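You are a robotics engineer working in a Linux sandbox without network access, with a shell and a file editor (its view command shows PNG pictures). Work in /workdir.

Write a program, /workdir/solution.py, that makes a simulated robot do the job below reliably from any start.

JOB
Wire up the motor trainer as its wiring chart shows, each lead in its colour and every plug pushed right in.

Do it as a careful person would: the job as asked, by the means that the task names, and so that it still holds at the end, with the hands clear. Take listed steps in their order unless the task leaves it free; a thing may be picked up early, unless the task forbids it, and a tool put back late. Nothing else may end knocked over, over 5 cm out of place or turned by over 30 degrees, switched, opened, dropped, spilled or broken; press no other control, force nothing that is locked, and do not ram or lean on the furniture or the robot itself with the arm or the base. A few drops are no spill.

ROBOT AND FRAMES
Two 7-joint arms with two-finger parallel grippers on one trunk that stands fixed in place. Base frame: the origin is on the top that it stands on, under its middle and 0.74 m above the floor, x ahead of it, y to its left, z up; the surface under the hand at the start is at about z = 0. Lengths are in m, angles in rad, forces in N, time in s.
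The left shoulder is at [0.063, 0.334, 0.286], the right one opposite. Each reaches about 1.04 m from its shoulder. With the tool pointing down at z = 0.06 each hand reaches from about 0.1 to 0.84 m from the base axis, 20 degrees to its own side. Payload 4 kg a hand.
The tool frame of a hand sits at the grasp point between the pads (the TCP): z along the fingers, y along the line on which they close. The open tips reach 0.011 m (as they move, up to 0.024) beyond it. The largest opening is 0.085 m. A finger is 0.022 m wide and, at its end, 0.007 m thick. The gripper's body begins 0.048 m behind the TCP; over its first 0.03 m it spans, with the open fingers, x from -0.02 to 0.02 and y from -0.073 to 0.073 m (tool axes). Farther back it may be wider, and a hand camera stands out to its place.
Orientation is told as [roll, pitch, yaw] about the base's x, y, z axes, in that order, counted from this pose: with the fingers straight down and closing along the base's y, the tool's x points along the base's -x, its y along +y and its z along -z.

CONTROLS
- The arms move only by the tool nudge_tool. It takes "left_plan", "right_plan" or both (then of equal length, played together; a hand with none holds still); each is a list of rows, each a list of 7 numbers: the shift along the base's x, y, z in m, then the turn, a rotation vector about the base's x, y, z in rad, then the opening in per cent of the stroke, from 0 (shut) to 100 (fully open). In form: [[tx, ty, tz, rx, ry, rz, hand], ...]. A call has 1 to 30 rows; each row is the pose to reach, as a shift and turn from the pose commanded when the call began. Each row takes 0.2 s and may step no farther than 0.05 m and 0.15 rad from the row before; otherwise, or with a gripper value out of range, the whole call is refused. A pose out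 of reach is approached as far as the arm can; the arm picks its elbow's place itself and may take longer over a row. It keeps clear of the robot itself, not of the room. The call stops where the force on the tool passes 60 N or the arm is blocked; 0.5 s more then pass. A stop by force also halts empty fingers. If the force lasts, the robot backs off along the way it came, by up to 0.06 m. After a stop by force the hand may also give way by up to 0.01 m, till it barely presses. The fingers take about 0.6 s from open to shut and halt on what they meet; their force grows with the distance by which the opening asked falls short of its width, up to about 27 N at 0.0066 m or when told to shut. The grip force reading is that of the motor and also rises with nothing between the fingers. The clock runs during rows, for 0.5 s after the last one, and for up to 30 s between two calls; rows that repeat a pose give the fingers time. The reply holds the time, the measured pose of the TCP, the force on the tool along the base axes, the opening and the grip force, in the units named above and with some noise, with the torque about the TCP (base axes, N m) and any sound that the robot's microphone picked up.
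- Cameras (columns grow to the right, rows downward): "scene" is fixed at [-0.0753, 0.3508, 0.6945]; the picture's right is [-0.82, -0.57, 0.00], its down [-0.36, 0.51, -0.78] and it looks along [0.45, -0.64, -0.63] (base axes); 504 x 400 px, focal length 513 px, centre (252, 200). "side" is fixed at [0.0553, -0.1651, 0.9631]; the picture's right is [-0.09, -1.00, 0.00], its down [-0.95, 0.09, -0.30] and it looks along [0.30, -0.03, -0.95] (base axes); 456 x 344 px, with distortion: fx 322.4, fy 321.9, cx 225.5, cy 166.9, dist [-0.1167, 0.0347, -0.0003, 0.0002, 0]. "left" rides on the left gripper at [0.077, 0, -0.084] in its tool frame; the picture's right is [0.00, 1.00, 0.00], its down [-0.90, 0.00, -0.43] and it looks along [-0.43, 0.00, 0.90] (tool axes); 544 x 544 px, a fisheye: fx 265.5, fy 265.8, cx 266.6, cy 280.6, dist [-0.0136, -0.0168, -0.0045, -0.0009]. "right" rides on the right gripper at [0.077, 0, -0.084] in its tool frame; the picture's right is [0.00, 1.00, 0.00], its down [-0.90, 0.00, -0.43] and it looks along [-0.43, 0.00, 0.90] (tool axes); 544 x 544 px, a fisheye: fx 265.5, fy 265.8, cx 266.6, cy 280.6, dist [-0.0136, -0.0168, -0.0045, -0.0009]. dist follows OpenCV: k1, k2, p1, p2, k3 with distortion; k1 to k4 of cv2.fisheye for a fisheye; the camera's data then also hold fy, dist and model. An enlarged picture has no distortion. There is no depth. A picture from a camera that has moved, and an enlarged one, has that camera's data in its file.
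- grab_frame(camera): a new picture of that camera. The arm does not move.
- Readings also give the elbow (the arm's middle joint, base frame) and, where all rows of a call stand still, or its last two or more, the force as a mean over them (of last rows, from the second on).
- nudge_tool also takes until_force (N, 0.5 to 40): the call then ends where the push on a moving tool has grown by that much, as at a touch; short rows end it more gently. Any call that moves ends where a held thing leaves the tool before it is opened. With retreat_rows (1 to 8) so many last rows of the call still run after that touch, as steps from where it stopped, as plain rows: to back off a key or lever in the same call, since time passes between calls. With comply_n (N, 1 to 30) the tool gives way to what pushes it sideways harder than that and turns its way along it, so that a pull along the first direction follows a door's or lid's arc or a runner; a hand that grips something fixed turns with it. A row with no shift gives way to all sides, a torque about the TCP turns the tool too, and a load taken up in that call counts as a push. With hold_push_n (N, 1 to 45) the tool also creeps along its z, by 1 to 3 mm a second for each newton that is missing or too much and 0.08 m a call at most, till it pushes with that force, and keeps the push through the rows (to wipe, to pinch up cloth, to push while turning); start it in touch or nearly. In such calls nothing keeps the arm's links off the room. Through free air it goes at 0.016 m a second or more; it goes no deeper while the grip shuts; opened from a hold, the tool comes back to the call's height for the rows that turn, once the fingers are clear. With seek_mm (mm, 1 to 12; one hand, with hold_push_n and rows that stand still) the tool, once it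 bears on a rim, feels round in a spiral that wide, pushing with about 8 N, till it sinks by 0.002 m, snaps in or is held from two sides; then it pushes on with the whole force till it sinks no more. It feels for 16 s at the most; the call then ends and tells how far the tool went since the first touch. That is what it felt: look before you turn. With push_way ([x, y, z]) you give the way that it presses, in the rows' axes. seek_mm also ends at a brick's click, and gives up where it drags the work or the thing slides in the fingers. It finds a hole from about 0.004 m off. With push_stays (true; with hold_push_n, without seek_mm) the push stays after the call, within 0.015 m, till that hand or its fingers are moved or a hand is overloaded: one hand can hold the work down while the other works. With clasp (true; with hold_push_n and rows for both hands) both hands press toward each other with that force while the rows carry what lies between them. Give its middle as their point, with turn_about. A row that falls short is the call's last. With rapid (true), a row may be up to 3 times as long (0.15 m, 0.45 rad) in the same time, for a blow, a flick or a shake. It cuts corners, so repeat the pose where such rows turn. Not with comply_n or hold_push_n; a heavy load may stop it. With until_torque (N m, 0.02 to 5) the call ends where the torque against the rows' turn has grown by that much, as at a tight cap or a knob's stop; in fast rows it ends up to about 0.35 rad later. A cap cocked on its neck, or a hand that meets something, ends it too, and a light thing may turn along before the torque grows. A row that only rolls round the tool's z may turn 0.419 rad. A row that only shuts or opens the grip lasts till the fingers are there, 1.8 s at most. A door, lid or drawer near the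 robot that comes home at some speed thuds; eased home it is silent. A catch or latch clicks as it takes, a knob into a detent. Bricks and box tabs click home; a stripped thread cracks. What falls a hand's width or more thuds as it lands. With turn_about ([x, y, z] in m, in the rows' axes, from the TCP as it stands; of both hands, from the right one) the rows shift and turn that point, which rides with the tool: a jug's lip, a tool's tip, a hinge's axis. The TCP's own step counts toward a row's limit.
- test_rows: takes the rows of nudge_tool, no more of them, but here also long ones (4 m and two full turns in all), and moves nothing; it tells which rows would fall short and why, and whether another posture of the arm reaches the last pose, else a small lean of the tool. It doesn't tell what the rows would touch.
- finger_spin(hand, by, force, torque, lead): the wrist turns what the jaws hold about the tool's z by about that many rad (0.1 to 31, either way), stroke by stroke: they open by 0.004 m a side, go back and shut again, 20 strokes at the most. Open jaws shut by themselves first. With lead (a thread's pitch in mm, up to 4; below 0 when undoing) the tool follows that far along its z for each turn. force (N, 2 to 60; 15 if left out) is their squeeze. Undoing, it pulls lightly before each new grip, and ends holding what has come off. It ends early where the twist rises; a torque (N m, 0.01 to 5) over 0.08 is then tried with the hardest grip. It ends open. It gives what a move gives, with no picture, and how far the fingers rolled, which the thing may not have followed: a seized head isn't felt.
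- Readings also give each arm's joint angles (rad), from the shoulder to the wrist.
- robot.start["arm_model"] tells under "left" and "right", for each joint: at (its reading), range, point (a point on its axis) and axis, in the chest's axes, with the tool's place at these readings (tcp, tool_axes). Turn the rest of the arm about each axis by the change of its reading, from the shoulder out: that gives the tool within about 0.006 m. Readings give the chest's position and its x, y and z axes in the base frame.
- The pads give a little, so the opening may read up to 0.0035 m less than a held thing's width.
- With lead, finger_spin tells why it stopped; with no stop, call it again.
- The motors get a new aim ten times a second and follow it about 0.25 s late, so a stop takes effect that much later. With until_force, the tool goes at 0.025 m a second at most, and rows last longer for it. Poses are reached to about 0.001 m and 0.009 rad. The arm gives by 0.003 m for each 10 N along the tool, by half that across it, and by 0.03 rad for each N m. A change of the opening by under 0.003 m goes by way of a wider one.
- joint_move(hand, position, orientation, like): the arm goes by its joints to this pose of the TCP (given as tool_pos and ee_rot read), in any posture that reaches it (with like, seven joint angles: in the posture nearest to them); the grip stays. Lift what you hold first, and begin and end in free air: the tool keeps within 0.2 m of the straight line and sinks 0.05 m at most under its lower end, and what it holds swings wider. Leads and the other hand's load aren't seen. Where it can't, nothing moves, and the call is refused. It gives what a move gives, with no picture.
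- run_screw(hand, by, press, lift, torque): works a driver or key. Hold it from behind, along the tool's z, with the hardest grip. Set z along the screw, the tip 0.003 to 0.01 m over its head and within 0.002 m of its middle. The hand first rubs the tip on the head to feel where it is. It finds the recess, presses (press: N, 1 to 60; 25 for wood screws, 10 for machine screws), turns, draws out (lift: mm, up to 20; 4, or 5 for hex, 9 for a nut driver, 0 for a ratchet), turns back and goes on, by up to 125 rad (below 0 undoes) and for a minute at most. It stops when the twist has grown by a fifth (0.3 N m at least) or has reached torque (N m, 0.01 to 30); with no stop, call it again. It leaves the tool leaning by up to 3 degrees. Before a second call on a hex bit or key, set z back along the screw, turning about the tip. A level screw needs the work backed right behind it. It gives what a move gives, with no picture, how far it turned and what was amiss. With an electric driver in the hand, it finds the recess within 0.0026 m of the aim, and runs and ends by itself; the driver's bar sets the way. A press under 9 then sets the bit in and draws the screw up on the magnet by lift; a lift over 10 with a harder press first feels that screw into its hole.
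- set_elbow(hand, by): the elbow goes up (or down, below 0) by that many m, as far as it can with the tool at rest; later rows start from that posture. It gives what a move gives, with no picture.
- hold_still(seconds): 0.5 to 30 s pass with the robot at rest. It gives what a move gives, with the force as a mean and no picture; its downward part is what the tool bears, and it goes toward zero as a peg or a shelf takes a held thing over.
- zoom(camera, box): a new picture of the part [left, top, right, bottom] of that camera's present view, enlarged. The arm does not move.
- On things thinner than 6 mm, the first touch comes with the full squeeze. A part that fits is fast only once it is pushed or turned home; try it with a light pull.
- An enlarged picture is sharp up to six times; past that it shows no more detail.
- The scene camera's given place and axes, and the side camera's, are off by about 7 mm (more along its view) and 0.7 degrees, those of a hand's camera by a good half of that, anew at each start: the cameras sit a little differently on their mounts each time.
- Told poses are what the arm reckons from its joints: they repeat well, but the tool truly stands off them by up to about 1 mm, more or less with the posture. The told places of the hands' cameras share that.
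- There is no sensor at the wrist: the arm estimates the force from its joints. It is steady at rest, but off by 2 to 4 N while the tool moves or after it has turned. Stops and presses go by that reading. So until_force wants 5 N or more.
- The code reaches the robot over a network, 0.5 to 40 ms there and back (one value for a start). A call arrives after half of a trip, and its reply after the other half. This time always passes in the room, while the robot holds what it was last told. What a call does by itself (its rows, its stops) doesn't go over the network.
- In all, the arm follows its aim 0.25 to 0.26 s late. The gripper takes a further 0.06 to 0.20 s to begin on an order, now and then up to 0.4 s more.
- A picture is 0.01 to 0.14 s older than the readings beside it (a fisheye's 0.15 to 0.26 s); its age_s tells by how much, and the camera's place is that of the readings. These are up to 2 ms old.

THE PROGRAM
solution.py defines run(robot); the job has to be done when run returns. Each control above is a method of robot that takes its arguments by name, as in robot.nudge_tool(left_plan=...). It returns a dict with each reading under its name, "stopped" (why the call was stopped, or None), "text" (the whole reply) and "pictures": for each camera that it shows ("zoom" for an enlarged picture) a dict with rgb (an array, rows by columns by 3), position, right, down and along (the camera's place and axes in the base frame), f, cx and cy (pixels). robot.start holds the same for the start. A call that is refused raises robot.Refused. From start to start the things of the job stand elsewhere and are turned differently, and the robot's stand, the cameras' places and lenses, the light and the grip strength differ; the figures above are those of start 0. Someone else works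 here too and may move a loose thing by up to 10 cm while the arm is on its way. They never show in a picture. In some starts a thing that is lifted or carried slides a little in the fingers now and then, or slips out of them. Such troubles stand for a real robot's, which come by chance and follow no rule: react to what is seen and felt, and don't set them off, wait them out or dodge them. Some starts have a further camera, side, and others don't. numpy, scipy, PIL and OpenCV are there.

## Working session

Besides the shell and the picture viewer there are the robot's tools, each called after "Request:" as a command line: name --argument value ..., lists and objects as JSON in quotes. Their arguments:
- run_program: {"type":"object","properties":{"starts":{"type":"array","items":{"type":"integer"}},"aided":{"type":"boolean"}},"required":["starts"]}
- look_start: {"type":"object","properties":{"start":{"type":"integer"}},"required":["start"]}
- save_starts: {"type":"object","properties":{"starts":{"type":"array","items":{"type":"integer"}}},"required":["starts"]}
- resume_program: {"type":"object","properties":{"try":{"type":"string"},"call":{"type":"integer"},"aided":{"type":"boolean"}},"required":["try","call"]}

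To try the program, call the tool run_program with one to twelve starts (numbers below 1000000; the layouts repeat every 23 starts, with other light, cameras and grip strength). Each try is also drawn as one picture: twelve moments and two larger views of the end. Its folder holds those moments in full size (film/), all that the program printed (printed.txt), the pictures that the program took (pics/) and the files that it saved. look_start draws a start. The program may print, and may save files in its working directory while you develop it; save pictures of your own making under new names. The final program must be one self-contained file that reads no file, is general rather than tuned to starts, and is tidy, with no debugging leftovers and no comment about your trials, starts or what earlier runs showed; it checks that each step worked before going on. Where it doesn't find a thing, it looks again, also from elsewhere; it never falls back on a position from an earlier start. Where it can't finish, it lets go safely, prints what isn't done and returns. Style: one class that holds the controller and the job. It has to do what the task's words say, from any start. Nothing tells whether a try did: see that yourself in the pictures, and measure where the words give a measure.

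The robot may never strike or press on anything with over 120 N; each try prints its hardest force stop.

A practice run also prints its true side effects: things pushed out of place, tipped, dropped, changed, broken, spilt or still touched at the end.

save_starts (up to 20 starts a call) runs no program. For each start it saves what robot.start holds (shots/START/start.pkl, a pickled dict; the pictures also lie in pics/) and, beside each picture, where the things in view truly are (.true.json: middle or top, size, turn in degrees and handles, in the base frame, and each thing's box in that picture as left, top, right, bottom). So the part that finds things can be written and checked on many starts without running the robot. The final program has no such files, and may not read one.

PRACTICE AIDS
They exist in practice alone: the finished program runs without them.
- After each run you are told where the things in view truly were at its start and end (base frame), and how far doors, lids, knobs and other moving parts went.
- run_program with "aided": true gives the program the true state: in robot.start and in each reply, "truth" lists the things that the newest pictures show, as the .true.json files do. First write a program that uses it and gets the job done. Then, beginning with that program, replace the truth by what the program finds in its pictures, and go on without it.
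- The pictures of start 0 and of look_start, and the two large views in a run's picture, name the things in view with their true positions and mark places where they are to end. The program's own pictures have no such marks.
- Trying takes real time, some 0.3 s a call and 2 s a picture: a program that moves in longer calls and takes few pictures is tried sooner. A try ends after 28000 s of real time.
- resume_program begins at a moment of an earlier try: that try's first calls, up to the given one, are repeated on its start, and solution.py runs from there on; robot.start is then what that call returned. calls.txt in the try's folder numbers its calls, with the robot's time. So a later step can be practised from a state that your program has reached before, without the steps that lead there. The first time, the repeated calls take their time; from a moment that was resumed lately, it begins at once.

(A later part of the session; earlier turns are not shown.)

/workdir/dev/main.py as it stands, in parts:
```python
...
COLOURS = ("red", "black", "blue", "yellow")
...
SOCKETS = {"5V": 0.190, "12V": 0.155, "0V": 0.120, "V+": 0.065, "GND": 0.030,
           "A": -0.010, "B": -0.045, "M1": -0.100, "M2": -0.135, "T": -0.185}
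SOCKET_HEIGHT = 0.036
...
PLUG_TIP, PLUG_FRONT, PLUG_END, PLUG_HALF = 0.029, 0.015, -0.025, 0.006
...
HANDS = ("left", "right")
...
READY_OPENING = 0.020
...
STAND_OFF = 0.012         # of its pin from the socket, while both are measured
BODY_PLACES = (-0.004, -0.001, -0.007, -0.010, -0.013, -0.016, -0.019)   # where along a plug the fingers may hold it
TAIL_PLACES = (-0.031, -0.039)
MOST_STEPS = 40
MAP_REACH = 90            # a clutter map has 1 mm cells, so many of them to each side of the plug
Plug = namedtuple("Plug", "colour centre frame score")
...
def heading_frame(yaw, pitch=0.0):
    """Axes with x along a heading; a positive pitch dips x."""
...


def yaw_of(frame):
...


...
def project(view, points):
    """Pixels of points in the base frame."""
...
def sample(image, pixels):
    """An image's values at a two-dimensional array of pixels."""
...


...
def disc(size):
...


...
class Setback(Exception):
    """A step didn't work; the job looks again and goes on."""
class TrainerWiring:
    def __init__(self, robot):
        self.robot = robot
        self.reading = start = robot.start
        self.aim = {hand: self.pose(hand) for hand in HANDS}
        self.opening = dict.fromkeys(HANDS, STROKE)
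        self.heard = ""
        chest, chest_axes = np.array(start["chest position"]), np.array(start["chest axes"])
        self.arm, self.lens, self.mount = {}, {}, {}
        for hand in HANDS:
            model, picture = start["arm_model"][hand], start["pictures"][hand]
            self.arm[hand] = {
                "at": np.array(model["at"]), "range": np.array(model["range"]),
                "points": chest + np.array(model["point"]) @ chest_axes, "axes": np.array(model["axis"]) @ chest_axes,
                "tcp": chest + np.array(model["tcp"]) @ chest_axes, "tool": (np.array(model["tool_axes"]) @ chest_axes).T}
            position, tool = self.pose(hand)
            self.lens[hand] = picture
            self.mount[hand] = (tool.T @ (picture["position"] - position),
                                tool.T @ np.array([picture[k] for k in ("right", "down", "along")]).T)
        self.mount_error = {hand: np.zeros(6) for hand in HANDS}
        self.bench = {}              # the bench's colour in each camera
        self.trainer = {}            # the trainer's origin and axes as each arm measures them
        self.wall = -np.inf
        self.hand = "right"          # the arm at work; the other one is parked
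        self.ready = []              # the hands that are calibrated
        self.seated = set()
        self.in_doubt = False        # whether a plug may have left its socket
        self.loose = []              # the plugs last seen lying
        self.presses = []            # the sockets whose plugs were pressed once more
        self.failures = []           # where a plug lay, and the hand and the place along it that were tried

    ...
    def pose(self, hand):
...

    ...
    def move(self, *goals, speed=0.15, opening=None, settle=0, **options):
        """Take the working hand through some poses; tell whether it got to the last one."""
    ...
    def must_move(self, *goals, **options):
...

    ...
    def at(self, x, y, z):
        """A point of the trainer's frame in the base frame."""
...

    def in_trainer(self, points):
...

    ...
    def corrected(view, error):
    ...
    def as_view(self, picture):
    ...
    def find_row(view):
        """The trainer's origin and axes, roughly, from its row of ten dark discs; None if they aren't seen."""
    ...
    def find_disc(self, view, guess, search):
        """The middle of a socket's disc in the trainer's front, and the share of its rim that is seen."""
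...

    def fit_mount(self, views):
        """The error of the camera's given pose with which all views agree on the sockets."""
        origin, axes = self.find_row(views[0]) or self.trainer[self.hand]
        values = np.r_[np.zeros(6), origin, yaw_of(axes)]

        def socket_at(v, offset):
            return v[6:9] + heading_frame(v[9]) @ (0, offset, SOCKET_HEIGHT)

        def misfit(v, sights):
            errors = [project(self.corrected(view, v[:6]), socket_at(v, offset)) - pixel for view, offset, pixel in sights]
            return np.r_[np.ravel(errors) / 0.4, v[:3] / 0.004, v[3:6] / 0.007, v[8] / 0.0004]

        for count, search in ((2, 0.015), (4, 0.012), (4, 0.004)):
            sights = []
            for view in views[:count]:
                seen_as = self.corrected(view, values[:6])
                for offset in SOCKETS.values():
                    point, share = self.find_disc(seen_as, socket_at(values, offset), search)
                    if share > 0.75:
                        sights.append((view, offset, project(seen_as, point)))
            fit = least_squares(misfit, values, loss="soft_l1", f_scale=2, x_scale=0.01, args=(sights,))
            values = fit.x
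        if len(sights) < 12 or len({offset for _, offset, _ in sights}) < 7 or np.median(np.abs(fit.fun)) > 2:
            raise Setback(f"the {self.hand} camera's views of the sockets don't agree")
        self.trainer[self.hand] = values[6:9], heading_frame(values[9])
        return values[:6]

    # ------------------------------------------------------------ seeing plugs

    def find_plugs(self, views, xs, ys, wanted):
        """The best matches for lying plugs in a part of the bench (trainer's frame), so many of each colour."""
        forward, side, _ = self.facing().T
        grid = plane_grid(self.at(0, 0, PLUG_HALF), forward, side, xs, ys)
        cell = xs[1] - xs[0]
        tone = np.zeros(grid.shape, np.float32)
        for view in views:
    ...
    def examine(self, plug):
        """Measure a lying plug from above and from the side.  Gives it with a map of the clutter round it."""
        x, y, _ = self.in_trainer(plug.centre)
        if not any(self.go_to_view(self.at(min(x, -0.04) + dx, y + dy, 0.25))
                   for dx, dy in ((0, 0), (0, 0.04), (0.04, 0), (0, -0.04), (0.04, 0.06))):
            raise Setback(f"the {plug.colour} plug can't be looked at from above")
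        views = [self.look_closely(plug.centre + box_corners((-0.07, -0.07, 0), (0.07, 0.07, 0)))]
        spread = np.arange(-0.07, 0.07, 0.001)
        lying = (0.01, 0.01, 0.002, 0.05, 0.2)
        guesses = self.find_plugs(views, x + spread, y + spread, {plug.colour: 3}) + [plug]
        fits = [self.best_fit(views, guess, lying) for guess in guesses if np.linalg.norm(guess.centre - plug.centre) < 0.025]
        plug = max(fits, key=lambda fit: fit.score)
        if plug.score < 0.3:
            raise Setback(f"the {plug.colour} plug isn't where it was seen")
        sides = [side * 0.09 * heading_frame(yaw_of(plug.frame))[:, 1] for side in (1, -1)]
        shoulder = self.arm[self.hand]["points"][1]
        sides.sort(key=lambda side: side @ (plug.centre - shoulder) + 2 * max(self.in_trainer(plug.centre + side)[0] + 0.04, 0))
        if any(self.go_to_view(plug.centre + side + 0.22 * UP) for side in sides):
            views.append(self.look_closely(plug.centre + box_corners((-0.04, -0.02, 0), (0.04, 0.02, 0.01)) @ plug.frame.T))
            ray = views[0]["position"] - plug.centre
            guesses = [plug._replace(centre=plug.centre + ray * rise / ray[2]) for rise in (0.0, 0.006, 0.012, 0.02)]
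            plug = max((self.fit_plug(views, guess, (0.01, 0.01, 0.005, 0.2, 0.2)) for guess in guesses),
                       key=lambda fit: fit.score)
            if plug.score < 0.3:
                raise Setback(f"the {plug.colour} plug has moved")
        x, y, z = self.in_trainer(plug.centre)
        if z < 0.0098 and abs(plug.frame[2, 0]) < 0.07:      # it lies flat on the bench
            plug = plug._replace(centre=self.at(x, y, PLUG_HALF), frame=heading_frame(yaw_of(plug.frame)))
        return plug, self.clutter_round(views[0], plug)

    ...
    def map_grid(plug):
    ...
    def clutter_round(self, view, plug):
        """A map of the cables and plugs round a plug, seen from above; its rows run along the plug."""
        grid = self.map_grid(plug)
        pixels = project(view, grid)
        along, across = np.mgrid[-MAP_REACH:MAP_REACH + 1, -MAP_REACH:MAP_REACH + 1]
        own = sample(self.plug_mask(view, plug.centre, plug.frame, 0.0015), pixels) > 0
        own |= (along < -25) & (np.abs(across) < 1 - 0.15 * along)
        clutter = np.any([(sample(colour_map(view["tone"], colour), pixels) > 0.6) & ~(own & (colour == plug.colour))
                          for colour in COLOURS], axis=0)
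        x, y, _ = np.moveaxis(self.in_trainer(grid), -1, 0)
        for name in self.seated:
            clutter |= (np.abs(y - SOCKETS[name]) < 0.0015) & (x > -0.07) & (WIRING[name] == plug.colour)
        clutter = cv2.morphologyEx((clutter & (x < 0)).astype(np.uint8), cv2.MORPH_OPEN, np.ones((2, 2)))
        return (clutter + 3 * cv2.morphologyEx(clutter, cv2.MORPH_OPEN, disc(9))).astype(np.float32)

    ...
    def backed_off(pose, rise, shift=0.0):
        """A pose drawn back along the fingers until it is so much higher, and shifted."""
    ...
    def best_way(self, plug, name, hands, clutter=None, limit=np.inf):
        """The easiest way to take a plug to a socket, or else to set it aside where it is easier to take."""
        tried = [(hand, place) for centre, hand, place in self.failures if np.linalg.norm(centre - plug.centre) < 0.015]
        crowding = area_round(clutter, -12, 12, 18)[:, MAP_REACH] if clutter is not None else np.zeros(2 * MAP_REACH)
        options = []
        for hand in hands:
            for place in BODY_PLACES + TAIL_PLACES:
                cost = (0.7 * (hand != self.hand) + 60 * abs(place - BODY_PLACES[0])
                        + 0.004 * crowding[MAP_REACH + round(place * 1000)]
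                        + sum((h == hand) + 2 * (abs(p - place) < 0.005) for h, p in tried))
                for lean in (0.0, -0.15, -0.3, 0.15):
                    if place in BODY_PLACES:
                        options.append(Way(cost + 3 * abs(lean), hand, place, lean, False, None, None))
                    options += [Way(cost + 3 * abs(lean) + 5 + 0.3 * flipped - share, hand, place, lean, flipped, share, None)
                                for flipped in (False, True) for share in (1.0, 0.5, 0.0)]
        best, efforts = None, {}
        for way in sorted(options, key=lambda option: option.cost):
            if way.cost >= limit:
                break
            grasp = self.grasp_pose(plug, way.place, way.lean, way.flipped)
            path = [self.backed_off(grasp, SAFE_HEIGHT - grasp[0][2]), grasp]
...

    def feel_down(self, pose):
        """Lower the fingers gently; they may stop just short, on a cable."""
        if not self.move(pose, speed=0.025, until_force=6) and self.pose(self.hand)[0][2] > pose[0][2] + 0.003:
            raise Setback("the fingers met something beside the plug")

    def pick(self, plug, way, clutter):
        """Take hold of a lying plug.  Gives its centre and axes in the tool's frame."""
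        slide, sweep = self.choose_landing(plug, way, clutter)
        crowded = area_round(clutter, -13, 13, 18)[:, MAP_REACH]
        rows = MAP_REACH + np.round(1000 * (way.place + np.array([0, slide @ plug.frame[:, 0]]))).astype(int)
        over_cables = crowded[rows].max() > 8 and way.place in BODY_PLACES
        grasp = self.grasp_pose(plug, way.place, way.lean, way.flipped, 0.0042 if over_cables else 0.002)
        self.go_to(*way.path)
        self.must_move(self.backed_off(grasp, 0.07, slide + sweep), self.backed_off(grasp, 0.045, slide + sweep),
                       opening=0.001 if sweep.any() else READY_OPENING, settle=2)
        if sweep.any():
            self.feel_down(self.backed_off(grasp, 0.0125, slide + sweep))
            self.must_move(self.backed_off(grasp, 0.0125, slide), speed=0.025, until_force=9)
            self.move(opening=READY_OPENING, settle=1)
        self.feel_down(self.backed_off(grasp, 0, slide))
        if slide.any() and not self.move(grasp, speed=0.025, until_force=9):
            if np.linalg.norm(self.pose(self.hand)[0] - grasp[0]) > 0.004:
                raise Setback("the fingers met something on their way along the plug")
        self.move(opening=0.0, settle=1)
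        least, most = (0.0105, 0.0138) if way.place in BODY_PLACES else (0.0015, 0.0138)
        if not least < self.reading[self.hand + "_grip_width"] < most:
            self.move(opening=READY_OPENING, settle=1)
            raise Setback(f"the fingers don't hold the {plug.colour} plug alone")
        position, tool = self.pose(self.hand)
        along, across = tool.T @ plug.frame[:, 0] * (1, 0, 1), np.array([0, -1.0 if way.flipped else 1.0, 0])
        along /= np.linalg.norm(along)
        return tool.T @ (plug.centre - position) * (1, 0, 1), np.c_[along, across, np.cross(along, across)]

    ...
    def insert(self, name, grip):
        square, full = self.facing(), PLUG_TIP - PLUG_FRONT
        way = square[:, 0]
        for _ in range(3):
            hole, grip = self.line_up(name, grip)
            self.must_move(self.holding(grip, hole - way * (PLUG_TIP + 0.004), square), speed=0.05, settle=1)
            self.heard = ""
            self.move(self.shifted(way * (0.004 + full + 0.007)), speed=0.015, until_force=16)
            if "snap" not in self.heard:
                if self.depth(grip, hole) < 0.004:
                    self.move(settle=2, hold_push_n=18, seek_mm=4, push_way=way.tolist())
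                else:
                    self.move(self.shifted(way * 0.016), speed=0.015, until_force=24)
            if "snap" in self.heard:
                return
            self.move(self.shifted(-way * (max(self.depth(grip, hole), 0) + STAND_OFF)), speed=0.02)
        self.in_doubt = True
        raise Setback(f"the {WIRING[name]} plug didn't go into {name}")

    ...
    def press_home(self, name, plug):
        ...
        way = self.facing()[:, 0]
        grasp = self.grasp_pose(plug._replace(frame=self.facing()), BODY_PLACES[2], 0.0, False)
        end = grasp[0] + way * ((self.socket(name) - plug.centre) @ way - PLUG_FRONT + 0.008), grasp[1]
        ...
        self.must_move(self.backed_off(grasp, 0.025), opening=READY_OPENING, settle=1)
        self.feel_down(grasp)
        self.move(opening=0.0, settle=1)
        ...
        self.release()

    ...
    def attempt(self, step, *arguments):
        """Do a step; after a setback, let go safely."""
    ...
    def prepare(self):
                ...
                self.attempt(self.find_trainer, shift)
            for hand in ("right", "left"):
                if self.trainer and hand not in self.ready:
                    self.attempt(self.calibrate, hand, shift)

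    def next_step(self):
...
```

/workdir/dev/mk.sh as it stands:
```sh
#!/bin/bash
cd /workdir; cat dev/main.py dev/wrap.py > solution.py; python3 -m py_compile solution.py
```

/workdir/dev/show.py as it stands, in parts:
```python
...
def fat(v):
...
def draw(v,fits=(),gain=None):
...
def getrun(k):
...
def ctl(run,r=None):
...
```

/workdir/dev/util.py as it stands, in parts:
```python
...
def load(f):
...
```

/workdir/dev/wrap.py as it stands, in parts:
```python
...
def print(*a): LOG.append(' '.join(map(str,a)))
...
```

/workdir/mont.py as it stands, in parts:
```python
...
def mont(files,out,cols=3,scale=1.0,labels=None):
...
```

```bash
cd /workdir; python3 - <<'E'
import re
s=open('dev/main.py').read()
s=s.replace('''        values = np.r_[np.zeros(6), origin, yaw_of(axes)]

''','''        yaw, doubt = (yaw_of(self.trainer[self.ready[0]][1]), 0.002) if self.ready else (yaw_of(axes), 0.1)
        values = np.r_[np.zeros(6), origin, yaw]

''')
s=s.replace('''v[3:6] / 0.007, v[8] / 0.0004]''','''v[3:6] / 0.007, v[8] / 0.0004, (v[9] - yaw) / doubt]''')
s=s.replace('''            for hand in ("right", "left"):
                if self.trainer and hand not in self.ready:
                    self.attempt(self.calibrate, hand, shift)
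''','''            for hand in HANDS:
                if self.trainer and hand not in self.ready:
                    self.attempt(self.calibrate, hand, shift)
        if self.ready:
            self.attempt(self.use, self.ready[0])
''')
open('dev/main.py','w').write(s)
E
cat > dev/t15.py <<'E'
from show import *
for rn in sys.argv[1:]:
    run,rec,log=getrun(rn); L={n:r for n,_,_,r in log}
    G=[(n,kw['camera']) for n,name,kw,r in log if name=='grab_frame']
    P=[p for p in sorted(glob.glob(run+'/pics/*.png')) if not p.split('/')[-1].startswith('000') and 'zoom' not in p]
    w=ctl(run); out={}
    for hand in ('left','right'):
        w.hand=hand; V=[]
        for (n,c),p in list(zip(G,P))[2:]:
            if c==hand: w.reading=L[n-1]; V.append(w.as_view(load(p)))
        w.trainer[hand]=(np.array([.395,-.095,0]),np.eye(3))
        ls=M.least_squares; res=[]
        def spy(*a,**k): r=ls(*a,**k); res.append(r); return r
        M.least_squares=spy
        try: e=w.fit_mount(V); w.ready.append(hand)
        except M.Setback as s: print(s); continue
        finally: M.least_squares=ls
        T=w.trainer[hand]; f=res[-1].fun[:-8]*0.4
        print(rn,hand,len(V),np.round(e*1000,1),np.round(T[0]*1000,1),round(M.yaw_of(T[1]),4),'n',len(f)//2,'med %.2f max %.2f'%(np.median(abs(f)),abs(f).max()))
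E
cd dev; ln -sfn ../runs runs; ln -sfn ../shots shots; cd ..; python3 dev/t15.py 013_start9 013_start10 013_start11 013_start12 013_start13 013_start16 012_start0 012_start2 012_start7 012_start8; rm dev/runs dev/shots
```

```text
013_start9 left 4 [ 2.6  8.7 -1.7 -2.9 -2.3  8.6] [ 3.948e+02 -9.570e+01  3.000e-01] -0.0022 n 37 med 0.09 max 0.28
013_start9 right 4 [-3.5  5.5  8.2 -4.9  8.3  3.2] [ 3.965e+02 -9.430e+01 -3.000e-01] 0.0041 n 36 med 0.15 max 0.39
013_start10 left 4 [-3.8  2.7 -6.8  2.6 -0.8  3.3] [ 3.954e+02 -1.956e+02  1.000e-01] -0.004 n 33 med 0.08 max 0.36
013_start10 right 3 [ 2.7 -2.9 -1.5  8.   2.5 -5.7] [ 3.966e+02 -1.934e+02 -1.000e-01] -0.0023 n 24 med 0.18 max 0.85
013_start11 left 4 [ 0.8 -1.6 -1.  -1.6 -5.1 -7.6] [ 3.459e+02 -9.520e+01  1.000e-01] 0.0036 n 35 med 0.05 max 0.26
013_start11 right 4 [ 1.2 -2.6  4.8  0.8 -4.6  1.8] [344.5 -94.2   0.4] -0.0008 n 31 med 0.11 max 0.29
013_start12 left 4 [ 0.9 -1.3 -6.7 -5.3 -7.3  2.1] [ 3.953e+02 -9.450e+01  3.000e-01] -0.0008 n 35 med 0.07 max 0.33
013_start12 right 4 [  2.5  -3.6   1.4 -10.7 -13.4  24.5] [396.  -94.5   2.1] -0.021 n 35 med 0.40 max 1.12
013_start13 left 4 [-0.8  0.3 -3.1 -8.2  2.5  3.4] [395.1 -96.4  -0. ] 0.0023 n 35 med 0.04 max 0.19
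013_start13 right 4 [-0.   0.4 -4.5 -6.8  3.1  9.2] [ 3.959e+02 -9.420e+01  3.000e-01] 0.0014 n 35 med 0.09 max 0.22
013_start16 left 4 [ -0.7   0.6   7.8  -1.7   2.8 -11.6] [ 3.954e+02 -9.490e+01  1.000e-01] 0.0013 n 34 med 0.07 max 0.22
013_start16 right 4 [ 0.8 -0.5  2.8 -2.6  2.8 -4.6] [ 3.945e+02 -9.420e+01 -1.000e-01] 0.0063 n 35 med 0.09 max 0.45
012_start0 left 4 [ 1.2 -2.1 -1.2 -1.  -0.7  4.9] [ 4.456e+02 -1.446e+02  4.000e-01] 0.0017 n 35 med 0.08 max 0.20
012_start0 right 4 [ 0.1  1.7  2.7 -9.9  5.8 -3.1] [ 4.456e+02 -1.454e+02  3.000e-01] 0.0007 n 34 med 0.08 max 0.25
012_start2 left 4 [-4.4  0.3 -4.4 -8.3 -2.5 -2. ] [ 3.443e+02 -1.454e+02  3.000e-01] -0.0027 n 35 med 0.08 max 0.22
012_start2 right 3 [-3.4  1.6 -3.  -8.6  6.   2.8] [ 345.  -144.1   -0. ] -0.0018 n 24 med 0.04 max 0.27
012_start7 left 4 [-1.9  0.  -2.8 -1.4 -0.9 -3.2] [ 4.437e+02 -1.453e+02  4.000e-01] -0.0034 n 35 med 0.10 max 0.36
012_start7 right 4 [ 3.7  3.3  4.9 -1.9 -5.7 -0.1] [ 4.456e+02 -1.451e+02 -2.000e-01] -0.0011 n 32 med 0.06 max 0.32
012_start8 left 4 [-1.2 -3.  -5.8 -3.1  8.9 -1.1] [ 3.455e+02 -9.440e+01  2.000e-01] 0.0047 n 33 med 0.07 max 0.21
012_start8 right 4 [-2.8 -0.6 -6.9 -3.3  8.3  1.3] [ 3.444e+02 -9.500e+01  3.000e-01] 0.0046 n 32 med 0.11 max 0.33
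```

```bash
cd /workdir; python3 - <<'E'
s=open('dev/main.py').read()
a=s.index('    def fit_mount'); b=s.index('    # ------------------------------------------------------------ seeing plugs')
new='''    def fit_mount(self, views):
        """The error of the camera's given pose with which all views agree on the sockets.

        The unknowns: that error, the trainer's origin and yaw, and the arm's own small error at each view.
        """
        origin, axes = self.find_row(views[0]) or self.trainer[self.hand]
        yaw, doubt = (yaw_of(self.trainer[self.ready[0]][1]), 0.002) if self.ready else (yaw_of(axes), 0.1)
        values = np.r_[np.zeros(6), origin, yaw, np.zeros(3 * len(views))]

        def socket_at(v, k, offset):
            return v[6:9] + heading_frame(v[9]) @ (0, offset, SOCKET_HEIGHT) + v[10 + 3 * k:13 + 3 * k]

        def misfit(v, sights):
            seen_as = [self.corrected(view, v[:6]) for view in views]
            errors = [project(seen_as[k], socket_at(v, k, offset)) - pixel for k, offset, pixel in sights]
            return np.r_[np.ravel(errors) / 0.4, v[:3] / 0.004, v[3:6] / 0.007, v[8] / 0.0004, (v[9] - yaw) / doubt, v[10:] / SIG]

        for count, search in ((2, 0.015), (4, 0.012), (4, 0.004)):
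            sights = []
            for k, view in enumerate(views[:count]):
                seen_as = self.corrected(view, values[:6])
                for offset in SOCKETS.values():
                    point, share = self.find_disc(seen_as, socket_at(values, k, offset), search)
                    if share > 0.75:
                        sights.append((k, offset, project(seen_as, point)))
            fit = least_squares(misfit, values, loss="soft_l1", f_scale=2, x_scale=0.01, args=(sights,))
            values = fit.x
        if len(sights) < 12 or len({offset for _, offset, _ in sights}) < 7 or np.median(np.abs(fit.fun)) > 2:
            raise Setback(f"the {self.hand} camera's views of the sockets don't agree")
        self.trainer[self.hand] = values[6:9], heading_frame(values[9])
        return values[:6]

'''
s=s[:a]+new+s[b:]
open('dev/main.py','w').write(s)
E
sed -i 's/^for rn in sys.argv\[1:\]/M.SIG=float(sys.argv[1])\nfor rn in sys.argv[2:]/; s/f=res\[-1\].fun\[:-8\]/f=res[-1].fun[:-8-3*len(V)]/; s/np.round(T\[0\]\*1000,1)/np.round(T[0]*1000,1).tolist()/' dev/t15.py
for sig in 0.0002 0.0005; do python3 dev/t15.py $sig 013_start9 013_start10 013_start11 013_start12 013_start13 013_start16 012_start0 012_start2 012_start7 012_start8 > v/c$sig.txt & done; wait; cat v/c0.0002.txt; echo; cat v/c0.0005.txt
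```

```text
013_start9 left 4 [ 2.6  8.5 -1.5 -2.9 -2.   6.9] [394.8, -95.6, 0.1] -0.0002 n 37 med 0.04 max 0.21
013_start9 right 4 [-3.   5.2  8.  -6.2  6.6  4.9] [396.6, -94.3, -0.2] 0.0021 n 36 med 0.08 max 0.31
013_start10 left 4 [-3.5  2.6 -6.7  2.4 -1.4  2.2] [395.4, -195.6, 0.0] -0.0028 n 34 med 0.03 max 0.19
013_start10 right 3 [ 3.5 -3.5 -2.   6.  -0.8 -5.9] [396.6, -193.4, -0.1] -0.0019 n 24 med 0.11 max 0.49
013_start11 left 4 [ 1.  -1.5 -0.9 -1.3 -5.3 -7. ] [345.9, -95.2, 0.1] 0.0029 n 35 med 0.03 max 0.17
013_start11 right 4 [ 0.9 -2.6  4.9  1.2 -3.4  0.3] [344.4, -94.2, 0.2] 0.0012 n 31 med 0.05 max 0.23
013_start12 left 4 [ 0.9 -1.  -6.6 -3.7 -7.2  1.5] [395.3, -94.5, 0.2] -0.0 n 35 med 0.05 max 0.23
013_start12 right 4 [ 0.3 -2.3  2.3 -1.7 -5.3 12.5] [395.0, -94.5, 0.8] -0.0066 n 35 med 0.14 max 0.54
013_start13 left 4 [-0.8  0.3 -3.1 -8.   2.4  3.8] [395.1, -96.4, -0.0] 0.0019 n 35 med 0.02 max 0.12
013_start13 right 4 [-0.   0.5 -4.4 -5.9  3.3  8.9] [395.9, -94.1, 0.1] 0.0015 n 35 med 0.04 max 0.16
013_start16 left 4 [ -0.4   0.8   7.9  -1.    1.9 -10.6] [395.3, -94.8, 0.1] 0.0001 n 34 med 0.03 max 0.16
013_start16 right 4 [ 1.2 -0.4  2.9 -2.4  1.  -1.7] [394.8, -94.3, -0.1] 0.0026 n 35 med 0.04 max 0.22
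012_start0 left 4 [ 1.3 -2.2 -0.9 -0.8 -0.6  3.8] [445.7, -144.6, 0.2] 0.003 n 35 med 0.03 max 0.14
012_start0 right 4 [ 0.2  1.7  2.7 -9.7  5.5 -4.1] [445.5, -145.4, 0.1] 0.002 n 34 med 0.05 max 0.18
012_start2 left 4 [-4.3  0.4 -4.2 -7.5 -2.8 -2.5] [344.3, -145.3, 0.1] -0.002 n 35 med 0.03 max 0.12
012_start2 right 3 [-3.   1.8 -3.2 -8.1  4.6  2.5] [345.0, -144.1, -0.0] -0.0014 n 24 med 0.02 max 0.20
012_start7 left 4 [-1.6 -0.2 -2.5 -1.5 -1.8 -4. ] [443.7, -145.2, 0.2] -0.0027 n 35 med 0.04 max 0.17
012_start7 right 4 [ 3.9  3.5  4.7 -1.3 -6.3  0.2] [445.6, -145.1, -0.0] -0.0013 n 32 med 0.05 max 0.19
012_start8 left 4 [-0.9 -3.  -5.7 -2.9  8.1 -0.3] [345.4, -94.4, 0.0] 0.0035 n 33 med 0.03 max 0.16
012_start8 right 4 [-2.5 -0.8 -6.8 -3.6  7.1  2. ] [344.5, -95.0, 0.0] 0.0037 n 31 med 0.04 max 0.18

013_start9 left 4 [ 2.5  8.3 -1.4 -3.  -1.5  5.6] [394.8, -95.6, 0.0] 0.0013 n 37 med 0.02 max 0.13
013_start9 right 4 [-2.6  4.9  7.7 -7.3  5.5  5.2] [396.5, -94.3, -0.0] 0.0019 n 36 med 0.03 max 0.27
013_start10 left 4 [-3.4  2.5 -6.6  2.2 -1.4  1.1] [395.4, -195.5, -0.0] -0.0015 n 34 med 0.01 max 0.13
013_start10 right 3 [ 4.  -3.9 -2.2  3.8 -3.5 -6.3] [396.7, -193.7, -0.0] -0.0012 n 24 med 0.06 max 0.24
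013_start11 left 4 [ 1.2 -1.3 -0.8 -0.7 -6.1 -6. ] [345.9, -95.1, 0.0] 0.0017 n 35 med 0.02 max 0.13
013_start11 right 4 [ 0.8 -2.5  5.   1.6 -3.   0.1] [344.4, -94.1, 0.1] 0.0013 n 31 med 0.03 max 0.14
013_start12 left 4 [ 0.7 -0.5 -6.4 -1.6 -6.7  0.7] [395.5, -94.5, 0.0] 0.0012 n 35 med 0.02 max 0.13
013_start12 right 4 [-0.7 -1.7  2.9  2.2 -1.   7.8] [394.6, -94.3, 0.2] -0.0011 n 35 med 0.07 max 0.39
013_start13 left 4 [-0.7  0.5 -3.  -7.6  2.4  4.1] [395.1, -96.3, -0.0] 0.0016 n 35 med 0.02 max 0.09
013_start13 right 4 [-0.   0.9 -4.2 -4.   3.6  8.8] [395.9, -94.0, 0.0] 0.0016 n 35 med 0.02 max 0.12
013_start16 left 4 [ 0.1  1.   7.9 -0.1  0.  -7.8] [395.1, -94.8, 0.0] -0.0031 n 34 med 0.03 max 0.11
013_start16 right 4 [ 1.9 -0.2  2.7 -1.5 -1.8  1.6] [395.0, -94.4, -0.0] -0.0014 n 35 med 0.03 max 0.18
012_start0 left 4 [ 1.3 -2.1 -0.7 -0.4 -0.7  3.1] [445.7, -144.5, 0.1] 0.0037 n 35 med 0.02 max 0.11
012_start0 right 4 [ 0.3  1.8  2.6 -8.5  5.5 -4.8] [445.3, -145.3, 0.1] 0.0027 n 34 med 0.05 max 0.18
012_start2 left 4 [-3.9  0.7 -4.1 -6.2 -3.6 -1.9] [344.3, -145.2, 0.0] -0.0027 n 35 med 0.02 max 0.09
012_start2 right 3 [-2.4  1.9 -3.3 -7.3  2.8  3.3] [345.0, -144.1, -0.0] -0.0024 n 24 med 0.02 max 0.16
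012_start7 left 4 [-1.4 -0.2 -2.4 -1.6 -2.6 -4. ] [443.8, -145.2, 0.0] -0.0026 n 35 med 0.02 max 0.12
012_start7 right 4 [ 4.   3.6  4.6 -0.8 -7.1  0.4] [445.5, -145.1, 0.0] -0.0017 n 32 med 0.04 max 0.18
012_start8 left 4 [-0.5 -2.9 -5.6 -2.7  6.6  1.2] [345.4, -94.5, -0.0] 0.0016 n 33 med 0.02 max 0.14
012_start8 right 4 [-2.  -0.6 -6.7 -2.8  5.6  3.5] [344.7, -94.9, -0.0] 0.0017 n 32 med 0.02 max 0.13
```

```bash
cd /workdir; sed -i 's|v\[10:\] / SIG\]|v[10:] / 0.0004]|' dev/main.py; grep -B6 -A3 'setback' runs/013_start13/log.txt | cut -c1-260 | head -90
```

```text
  fit1 yellow score 1.00 [-88.9, -114.5, 4.5] err [0.6, -1.3, -1.5] yaw -5.7/-6.0 pitch -0.4/0 z [0.0, 0.012]
  fit2 yellow score 0.81 [-89.0, -114.5, 6.9] err [0.5, -1.3, 0.9] yaw -5.6/-6.0 pitch 0.0/0 z [0.0, 0.012]
  WAY 0.56 ('left', -0.004, 0.0, False, None) landing [36.0, -0.0]
   #185 joint l t=283.5 [0.302, -0.2113, 0.1397] [0.003, 0.0, -0.096] F [1.2, 1.9, -1.2] w 0.0196  ('q', [1.147, 0.813, -0.003, 1.169, 0.003, 1.162, 2.087], [1.17, 0.81, 0.04, 1.18, -0.03, 1.16, 2.12]) 
   #186 nudge l t=285.0 [0.338, -0.2143, 0.0728] [0.002, 0.002, -0.096] F [2.6, 3.0, -1.6] w 0.0196   
   #187 nudge l t=287.0 [0.3382, -0.2145, 0.0501] [0.002, 0.002, -0.096] F [-2.6, -0.6, 2.4] w 0.0196 {'until_force': 6}  ["stopped in row 7 (left hand): the force on the tool changed by as much as was asked; the commanded pose now lies on the row's line, as f
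setback: the fingers met something beside the plug
   #188 nudge l t=288.1 [0.3388, -0.2143, 0.1385] [0.002, 0.002, -0.096] F [-0.1, -2.9, -1.2] w 0.0196   
   #189 joint l t=289.7 [0.3227, -0.0957, 0.2348] [-0.002, -0.003, 0.0] F [-1.7, -1.8, -1.0] w 0.0196  ('q', [0.977, 0.511, -0.065, 1.415, 0.035, 1.215, 2.098], [0.99, 0.51, -0.04, 1.41, 0.02, 1.22, 2.11]) 
   #190 nudge l t=290.6 [0.3226, -0.0962, 0.2344] [0.002, -0.002, -0.001] F [-2.5, -1.9, -0.6] w 0.0196   
--
   #223 joint l t=329.7 [0.3406, -0.1891, 0.1398] [-0.002, 0.0, 0.016] F [1.0, -0.1, -0.6] w 0.0201  ('q', [1.011, 0.81, -0.124, 1.185, 0.098, 1.15, 1.99], [1.02, 0.81, -0.11, 1.18, 0.08, 1.15, 2.0]) 
   #224 nudge l t=331.2 [0.3404, -0.1788, 0.0734] [-0.002, 0.002, 0.016] F [1.9, -0.4, 1.2] w 0.0   
   #225 nudge l t=333.2 [0.3402, -0.1788, 0.0407] [-0.002, 0.002, 0.016] F [0.1, 0.4, 0.5] w 0.0 {'until_force': 6}  
   #226 nudge l t=334.1 [0.3406, -0.1874, 0.0404] [0.0, 0.0, 0.016] F [2.0, 3.9, -2.5] w 0.0 {'until_force': 9}  
   #227 nudge l t=335.4 [0.341, -0.1864, 0.0404] [0.005, 0.0, 0.019] F [1.6, 5.8, -0.9] w 0.0201   
   #228 nudge l t=336.5 [0.3406, -0.1855, 0.0371] [0.003, 0.002, 0.017] F [-1.2, 4.3, 1.5] w 0.0204 {'until_force': 6}  ["stopped in row 3 (left hand): the force on the tool changed by as much as was asked; the commanded pose now lies on the row's line, as far
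setback: the fingers met something beside the plug
   #229 nudge l t=337.8 [0.34, -0.1891, 0.1409] [-0.002, 0.0, 0.016] F [-1.3, -2.3, -0.2] w 0.0201   
   #230 joint l t=339.3 [0.3222, -0.0958, 0.2354] [-0.002, -0.002, 0.007] F [-0.6, -2.5, 0.2] w 0.0201  ('q', [0.885, 0.52, -0.213, 1.412, 0.113, 1.218, 2.026], [0.9, 0.52, -0.2, 1.41, 0.1, 1.22, 2.04]) 
   #231 nudge l t=340.2 [0.3223, -0.0962, 0.2347] [0.0, 0.0, 0.007] F [-2.2, -1.0, -0.2] w 0.0201   
--
  held yellow score 0.62 err [5.1, 0.8, -9.9] yaw -0.2/0.0 pitch -3.0/-25 z [0.031, 0.064]
  lineup hole [-0.0, 0.3, 0.1] grip [-22.4, 0.9, 23.4] -> [-19.6, 0.8, 23.0] turn [0.1, -6.4, -0.2]
   #271 nudge r t=404.4 [0.3524, -0.1044, 0.0663] [0.003, 0.337, -0.002] F [0.4, 0.7, 0.0] w 0.0121   
   #272 nudge r t=406.9 [0.3642, -0.1046, 0.0647] [0.003, 0.344, 0.005] F [-1.7, -0.3, -1.0] w 0.0121 {'until_force': 16}  ["stopped in row 9 (right hand): the force on the tool changed by as much as was asked; the commanded pose now lies on the row's line, as
   #273 nudge r t=408.6 [0.3683, -0.1045, 0.0617] [0.002, 0.363, 0.005] F [-18.0, 0.4, -6.3] w 0.0121 {'until_force': 24}  
   #274 nudge r t=410.3 [0.3567, -0.1038, 0.0656] [0.007, 0.335, -0.002] F [-0.4, -0.5, -0.6] w 0.0121   
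setback: the yellow plug didn't go into A
   #275 nudge r t=412.0 [0.2962, -0.1043, 0.0663] [0.005, 0.335, -0.002] F [0.2, -1.5, 0.2] w 0.0121   
   #276 nudge r t=414.2 [0.2973, -0.1034, 0.037] [0.007, 0.337, -0.004] F [2.4, 1.6, 3.6] w 0.0121 {'until_force': 6}  ["stopped in row 8 (right hand): the force on the tool changed by as much as was asked; the commanded pose now lies on the row's line, as far
   #277 nudge r t=415.5 [0.2963, -0.1039, 0.036] [0.007, 0.337, -0.004] F [0.2, 0.6, 0.7] w 0.0201   
```

```bash
cd /workdir; python3 - <<'E'
s=open('dev/main.py').read()
def rep(a,b):
    global s
    assert s.count(a)==1,(s.count(a),a)
    s=s.replace(a,b)
rep('''BODY_PLACES = (-0.004, -0.001, -0.007, -0.010, -0.013, -0.016, -0.019)   # where along a plug the fingers may hold it
TAIL_PLACES = (-0.031, -0.039)
''','''FIRM_PLACES = (-0.004, -0.001, -0.007, -0.010, -0.013)   # where along a plug the fingers hold it to push it in
REAR_PLACES = (-0.016, -0.019, -0.031, -0.039)           # where they may hold it only to draw it aside
''')
rep('''            for place in BODY_PLACES + TAIL_PLACES:
                cost = (0.7 * (hand != self.hand) + 60 * abs(place - BODY_PLACES[0])
                        + 0.004 * crowding[MAP_REACH + round(place * 1000)]
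                        + sum((h == hand) + 2 * (abs(p - place) < 0.005) for h, p in tried))
''','''            for place in FIRM_PLACES + REAR_PLACES:
                cost = (0.7 * (hand != self.hand) + 60 * abs(place - FIRM_PLACES[0])
                        + 0.004 * crowding[MAP_REACH + round(place * 1000)]
                        + 0.2 * sum(h == hand for h, _ in tried) ** 2 + 0.4 * sum(abs(p - place) < 0.005 for _, p in tried) ** 2)
''')
rep('''                    if place in BODY_PLACES:
''','''                    if place in FIRM_PLACES:
''')
rep('''        over_cables = crowded[rows].max() > 8 and way.place in BODY_PLACES
''','''        by_body = way.place > PLUG_END
        over_cables = by_body and crowded[rows].max() > 8
''')
rep('''        least, most = (0.0105, 0.0138) if way.place in BODY_PLACES else (0.0015, 0.0138)
        if not least < self.reading[self.hand + "_grip_width"] < most:
''','''        if not (0.0105 if by_body else 0.0015) < self.reading[self.hand + "_grip_width"] < 0.0138:
''')
rep('BODY_PLACES[2], 0.0, False)','FIRM_PLACES[2], 0.0, False)')
rep('''    def feel_down(self, pose):
        """Lower the fingers gently; they may stop just short, on a cable."""
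        if not self.move(pose, speed=0.025, until_force=6) and self.pose(self.hand)[0][2] > pose[0][2] + 0.003:
            raise Setback("the fingers met something beside the plug")
''','''    def feel_to(self, pose, force=6):
        """Move the fingers gently, on past what gives way; they may stop just short, on a cable."""
        left = np.inf
        for _ in range(3):
            arrived = self.move(pose, speed=0.025, until_force=force)
            before, left = left, np.linalg.norm(self.pose(self.hand)[0] - pose[0])
            if arrived or left < 0.0035:
                return
            if before - left < 0.003:
                break
        raise Setback("the fingers met something beside the plug")
''')
rep('''            self.feel_down(self.backed_off(grasp, 0.0125, slide + sweep))
            self.must_move(self.backed_off(grasp, 0.0125, slide), speed=0.025, until_force=9)
            self.move(opening=READY_OPENING, settle=1)
        self.feel_down(self.backed_off(grasp, 0, slide))
        if slide.any() and not self.move(grasp, speed=0.025, until_force=9):
            if np.linalg.norm(self.pose(self.hand)[0] - grasp[0]) > 0.004:
                raise Setback("the fingers met something on their way along the plug")
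''','''            self.feel_to(self.backed_off(grasp, 0.0125, slide + sweep))
            self.feel_to(self.backed_off(grasp, 0.0125, slide), 7)
            self.move(opening=READY_OPENING, settle=1)
        self.feel_to(self.backed_off(grasp, 0, slide))
        if slide.any():
            self.feel_to(grasp, 7)
''')
rep('self.feel_down(grasp)','self.feel_to(grasp)')
rep('''        x, y, z = self.in_trainer(plug.centre)
        if z < 0.0098 and abs(plug.frame[2, 0]) < 0.07:      # it lies flat on the bench
            plug = plug._replace(centre=self.at(x, y, PLUG_HALF), frame=heading_frame(yaw_of(plug.frame)))
''','''        x, y, z = self.in_trainer(plug.centre)
        if z < 0.0075 or (z < 0.0098 and abs(plug.frame[2, 0]) < 0.07):      # it lies flat on the bench
            plug = plug._replace(centre=self.at(x, y, PLUG_HALF), frame=heading_frame(yaw_of(plug.frame)))
''')
rep('''        if plug.score < 0.3:
            raise Setback(f"the {colour} plug isn't seen as''','''        if plug.score < 0.45:
            raise Setback(f"the {colour} plug isn't seen as''')
rep('''        way = square[:, 0]
        for _ in range(3):
            hole, grip''','''        way = square[:, 0]
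        for _ in range(2):
            hole, grip''')
open('dev/main.py','w').write(s)
E
grep -n 'BODY_PLACES\|TAIL_PLACES\|feel_down' dev/main.py
cat > dev/t16.py <<'E'
"""t16.py RUN:n ... : top view, tone features and recomputed clutter"""
from show import *
ims=[];lab=[]
for k,n in [a.split(':') for a in sys.argv[1:]]:
    run,rec,log=getrun(k); R=[r for r in rec if r['n']==int(n)]
    c=[r for r in R if r['kind']=='clutter'][0]; f=[r for r in R if r['kind']=='fit'][0]
    w=ctl(run,c); v=fat(f['views'][0]); p=M.Plug(*c['plug']); px=M.project(v,w.map_grid(p))
    im=M.sample(draw(v).copy(),px)[::-1,::-1]
    cl=w.clutter_round(v,p)[::-1,::-1]
    t=M.sample(cv2.GaussianBlur(v['tone'],(0,0),1.2),px)[::-1,::-1]
    ft=np.clip(np.dstack([t.mean(2)*200+128,np.zeros(t.shape[:2]),(t[...,0]-t[...,2])*800]),0,255).astype(np.uint8)
    a=cv2.resize(im,(400,400),interpolation=cv2.INTER_CUBIC); b=cv2.resize((cl*50+(cl>0)*55).astype(np.uint8)[...,None].repeat(3,2),(400,400),interpolation=0)
    ims+=[a,cv2.resize(ft,(400,400),interpolation=0),b]; lab+=[k+':'+n,'','']
mont(ims,'v/a.png',3,1,lab)
E
python3 - <<'E'
import pickle,glob
for r in ('013_start12','013_start16','013_start9'):
    import sys; sys.path.insert(0,'dev')
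    import main; sys.modules['solution']=main
    try:
        from show import getrun
        run,rec,log=getrun(r); print(r,[(x['n'],x['plug'][0]) for x in rec if x['kind']=='clutter'])
    except Exception as e: print(e)
E
```

```text
013_start12 [(46, 'red'), (69, 'blue'), (92, 'blue'), (115, 'yellow'), (138, 'black'), (155, 'yellow'), (178, 'red'), (204, 'black'), (227, 'black')]
013_start16 [(46, 'red'), (69, 'red'), (92, 'black'), (115, 'black'), (138, 'yellow'), (161, 'blue'), (184, 'blue'), (207, 'yellow'), (225, 'yellow')]
013_start9 [(46, 'red'), (69, 'red'), (92, 'blue'), (115, 'blue'), (138, 'black'), (161, 'black'), (185, 'yellow'), (208, 'yellow')]
```

```bash
cd /workdir; rm -f v/a.png; python3 dev/t16.py 013_start12:138 013_start16:207 013_start9:138
```

```text
(no output)
```

View /workdir/v/a.png

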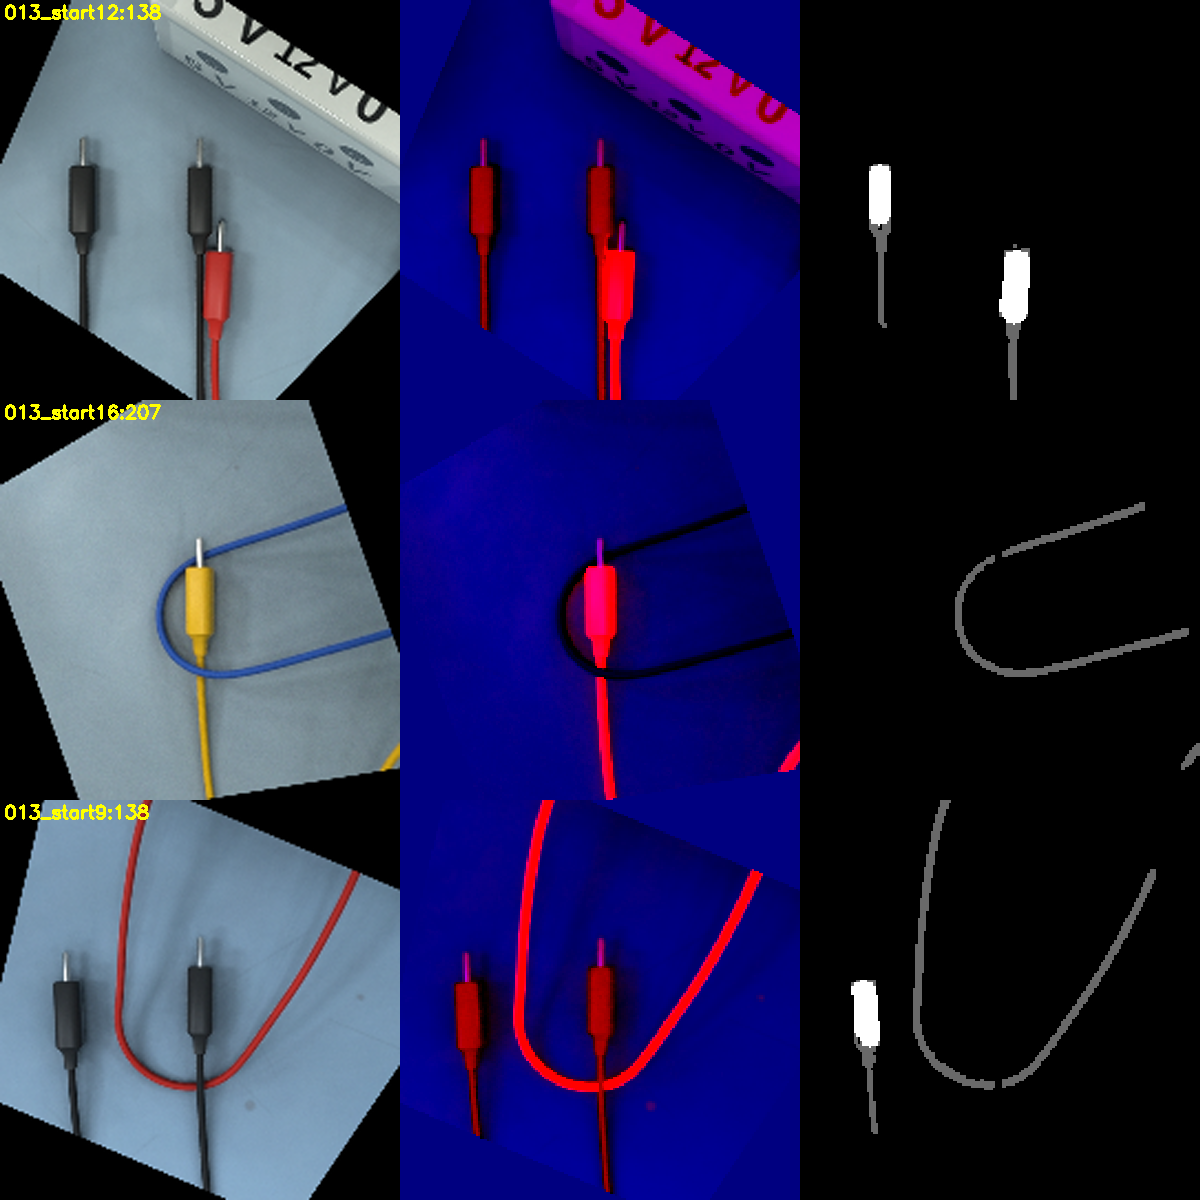

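```bash
cd /workdir; python3 - <<'E'
s=open('dev/main.py').read()
def rep(a,b):
    global s
    assert s.count(a)==1,(s.count(a),a)
    s=s.replace(a,b)
rep('''                          for colour in COLOURS], axis=0)
''','''                          for colour in COLOURS], axis=0)
        tone = sample(cv2.GaussianBlur(view["tone"], (0, 0), 1.2), pixels)
        near_leads = cv2.dilate((clutter | own).astype(np.uint8), disc(5)) > 0
        clutter |= (tone[..., 0] - tone[..., 2] > 0.12) & ~near_leads        # bare metal is less blue than the bench
''')
open('dev/main.py','w').write(s)
E
rm -f v/a.png; python3 dev/t16.py 013_start12:138 013_start13:207 013_start10:138; python3 -c "
import cv2; a=cv2.imread('v/a.png'); cv2.imwrite('v/a.png',cv2.resize(a,None,fx=.7,fy=.7,interpolation=cv2.INTER_AREA))"; bash dev/mk.sh
```

```text
Traceback (most recent call last):
  File "/workdir/dev/t16.py", line 6, in <module>
    c=[r for r in R if r['kind']=='clutter'][0]; f=[r for r in R if r['kind']=='fit'][0]
      ~~~~~~~~~~~~~~~~~~~~~~~~~~~~~~~~~~~~~~^^^
IndexError: list index out of range
[ WARN:0@0.008] global loadsave.cpp:275 findDecoder imread_('v/a.png'): can't open/read file: check file path/integrity
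Traceback (most recent call last):
  File "<string>", line 2, in <module>
    import cv2; a=cv2.imread('v/a.png'); cv2.imwrite('v/a.png',cv2.resize(a,None,fx=.7,fy=.7,interpolation=cv2.INTER_AREA))
                                                               ~~~~~~~~~~^^^^^^^^^^^^^^^^^^^^^^^^^^^^^^^^^^^^^^^^^^^^^^^^^
cv2.error: OpenCV(4.12.0) /io/opencv/modules/imgproc/src/resize.cpp:4208: error: (-215:Assertion failed) !ssize.empty() in function 'resize'
```

View /workdir/v/a.png

```text
The path /workdir/v/a.png does not exist. Please provide a valid path.
```

```bash
cd /workdir; python3 dev/t16.py 013_start12:138 013_start13:184 013_start9:138; python3 -c "
import cv2; a=cv2.imread('v/a.png'); cv2.imwrite('v/a.png',cv2.resize(a,None,fx=.7,fy=.7,interpolation=cv2.INTER_AREA))"
```

```text
(no output)
```

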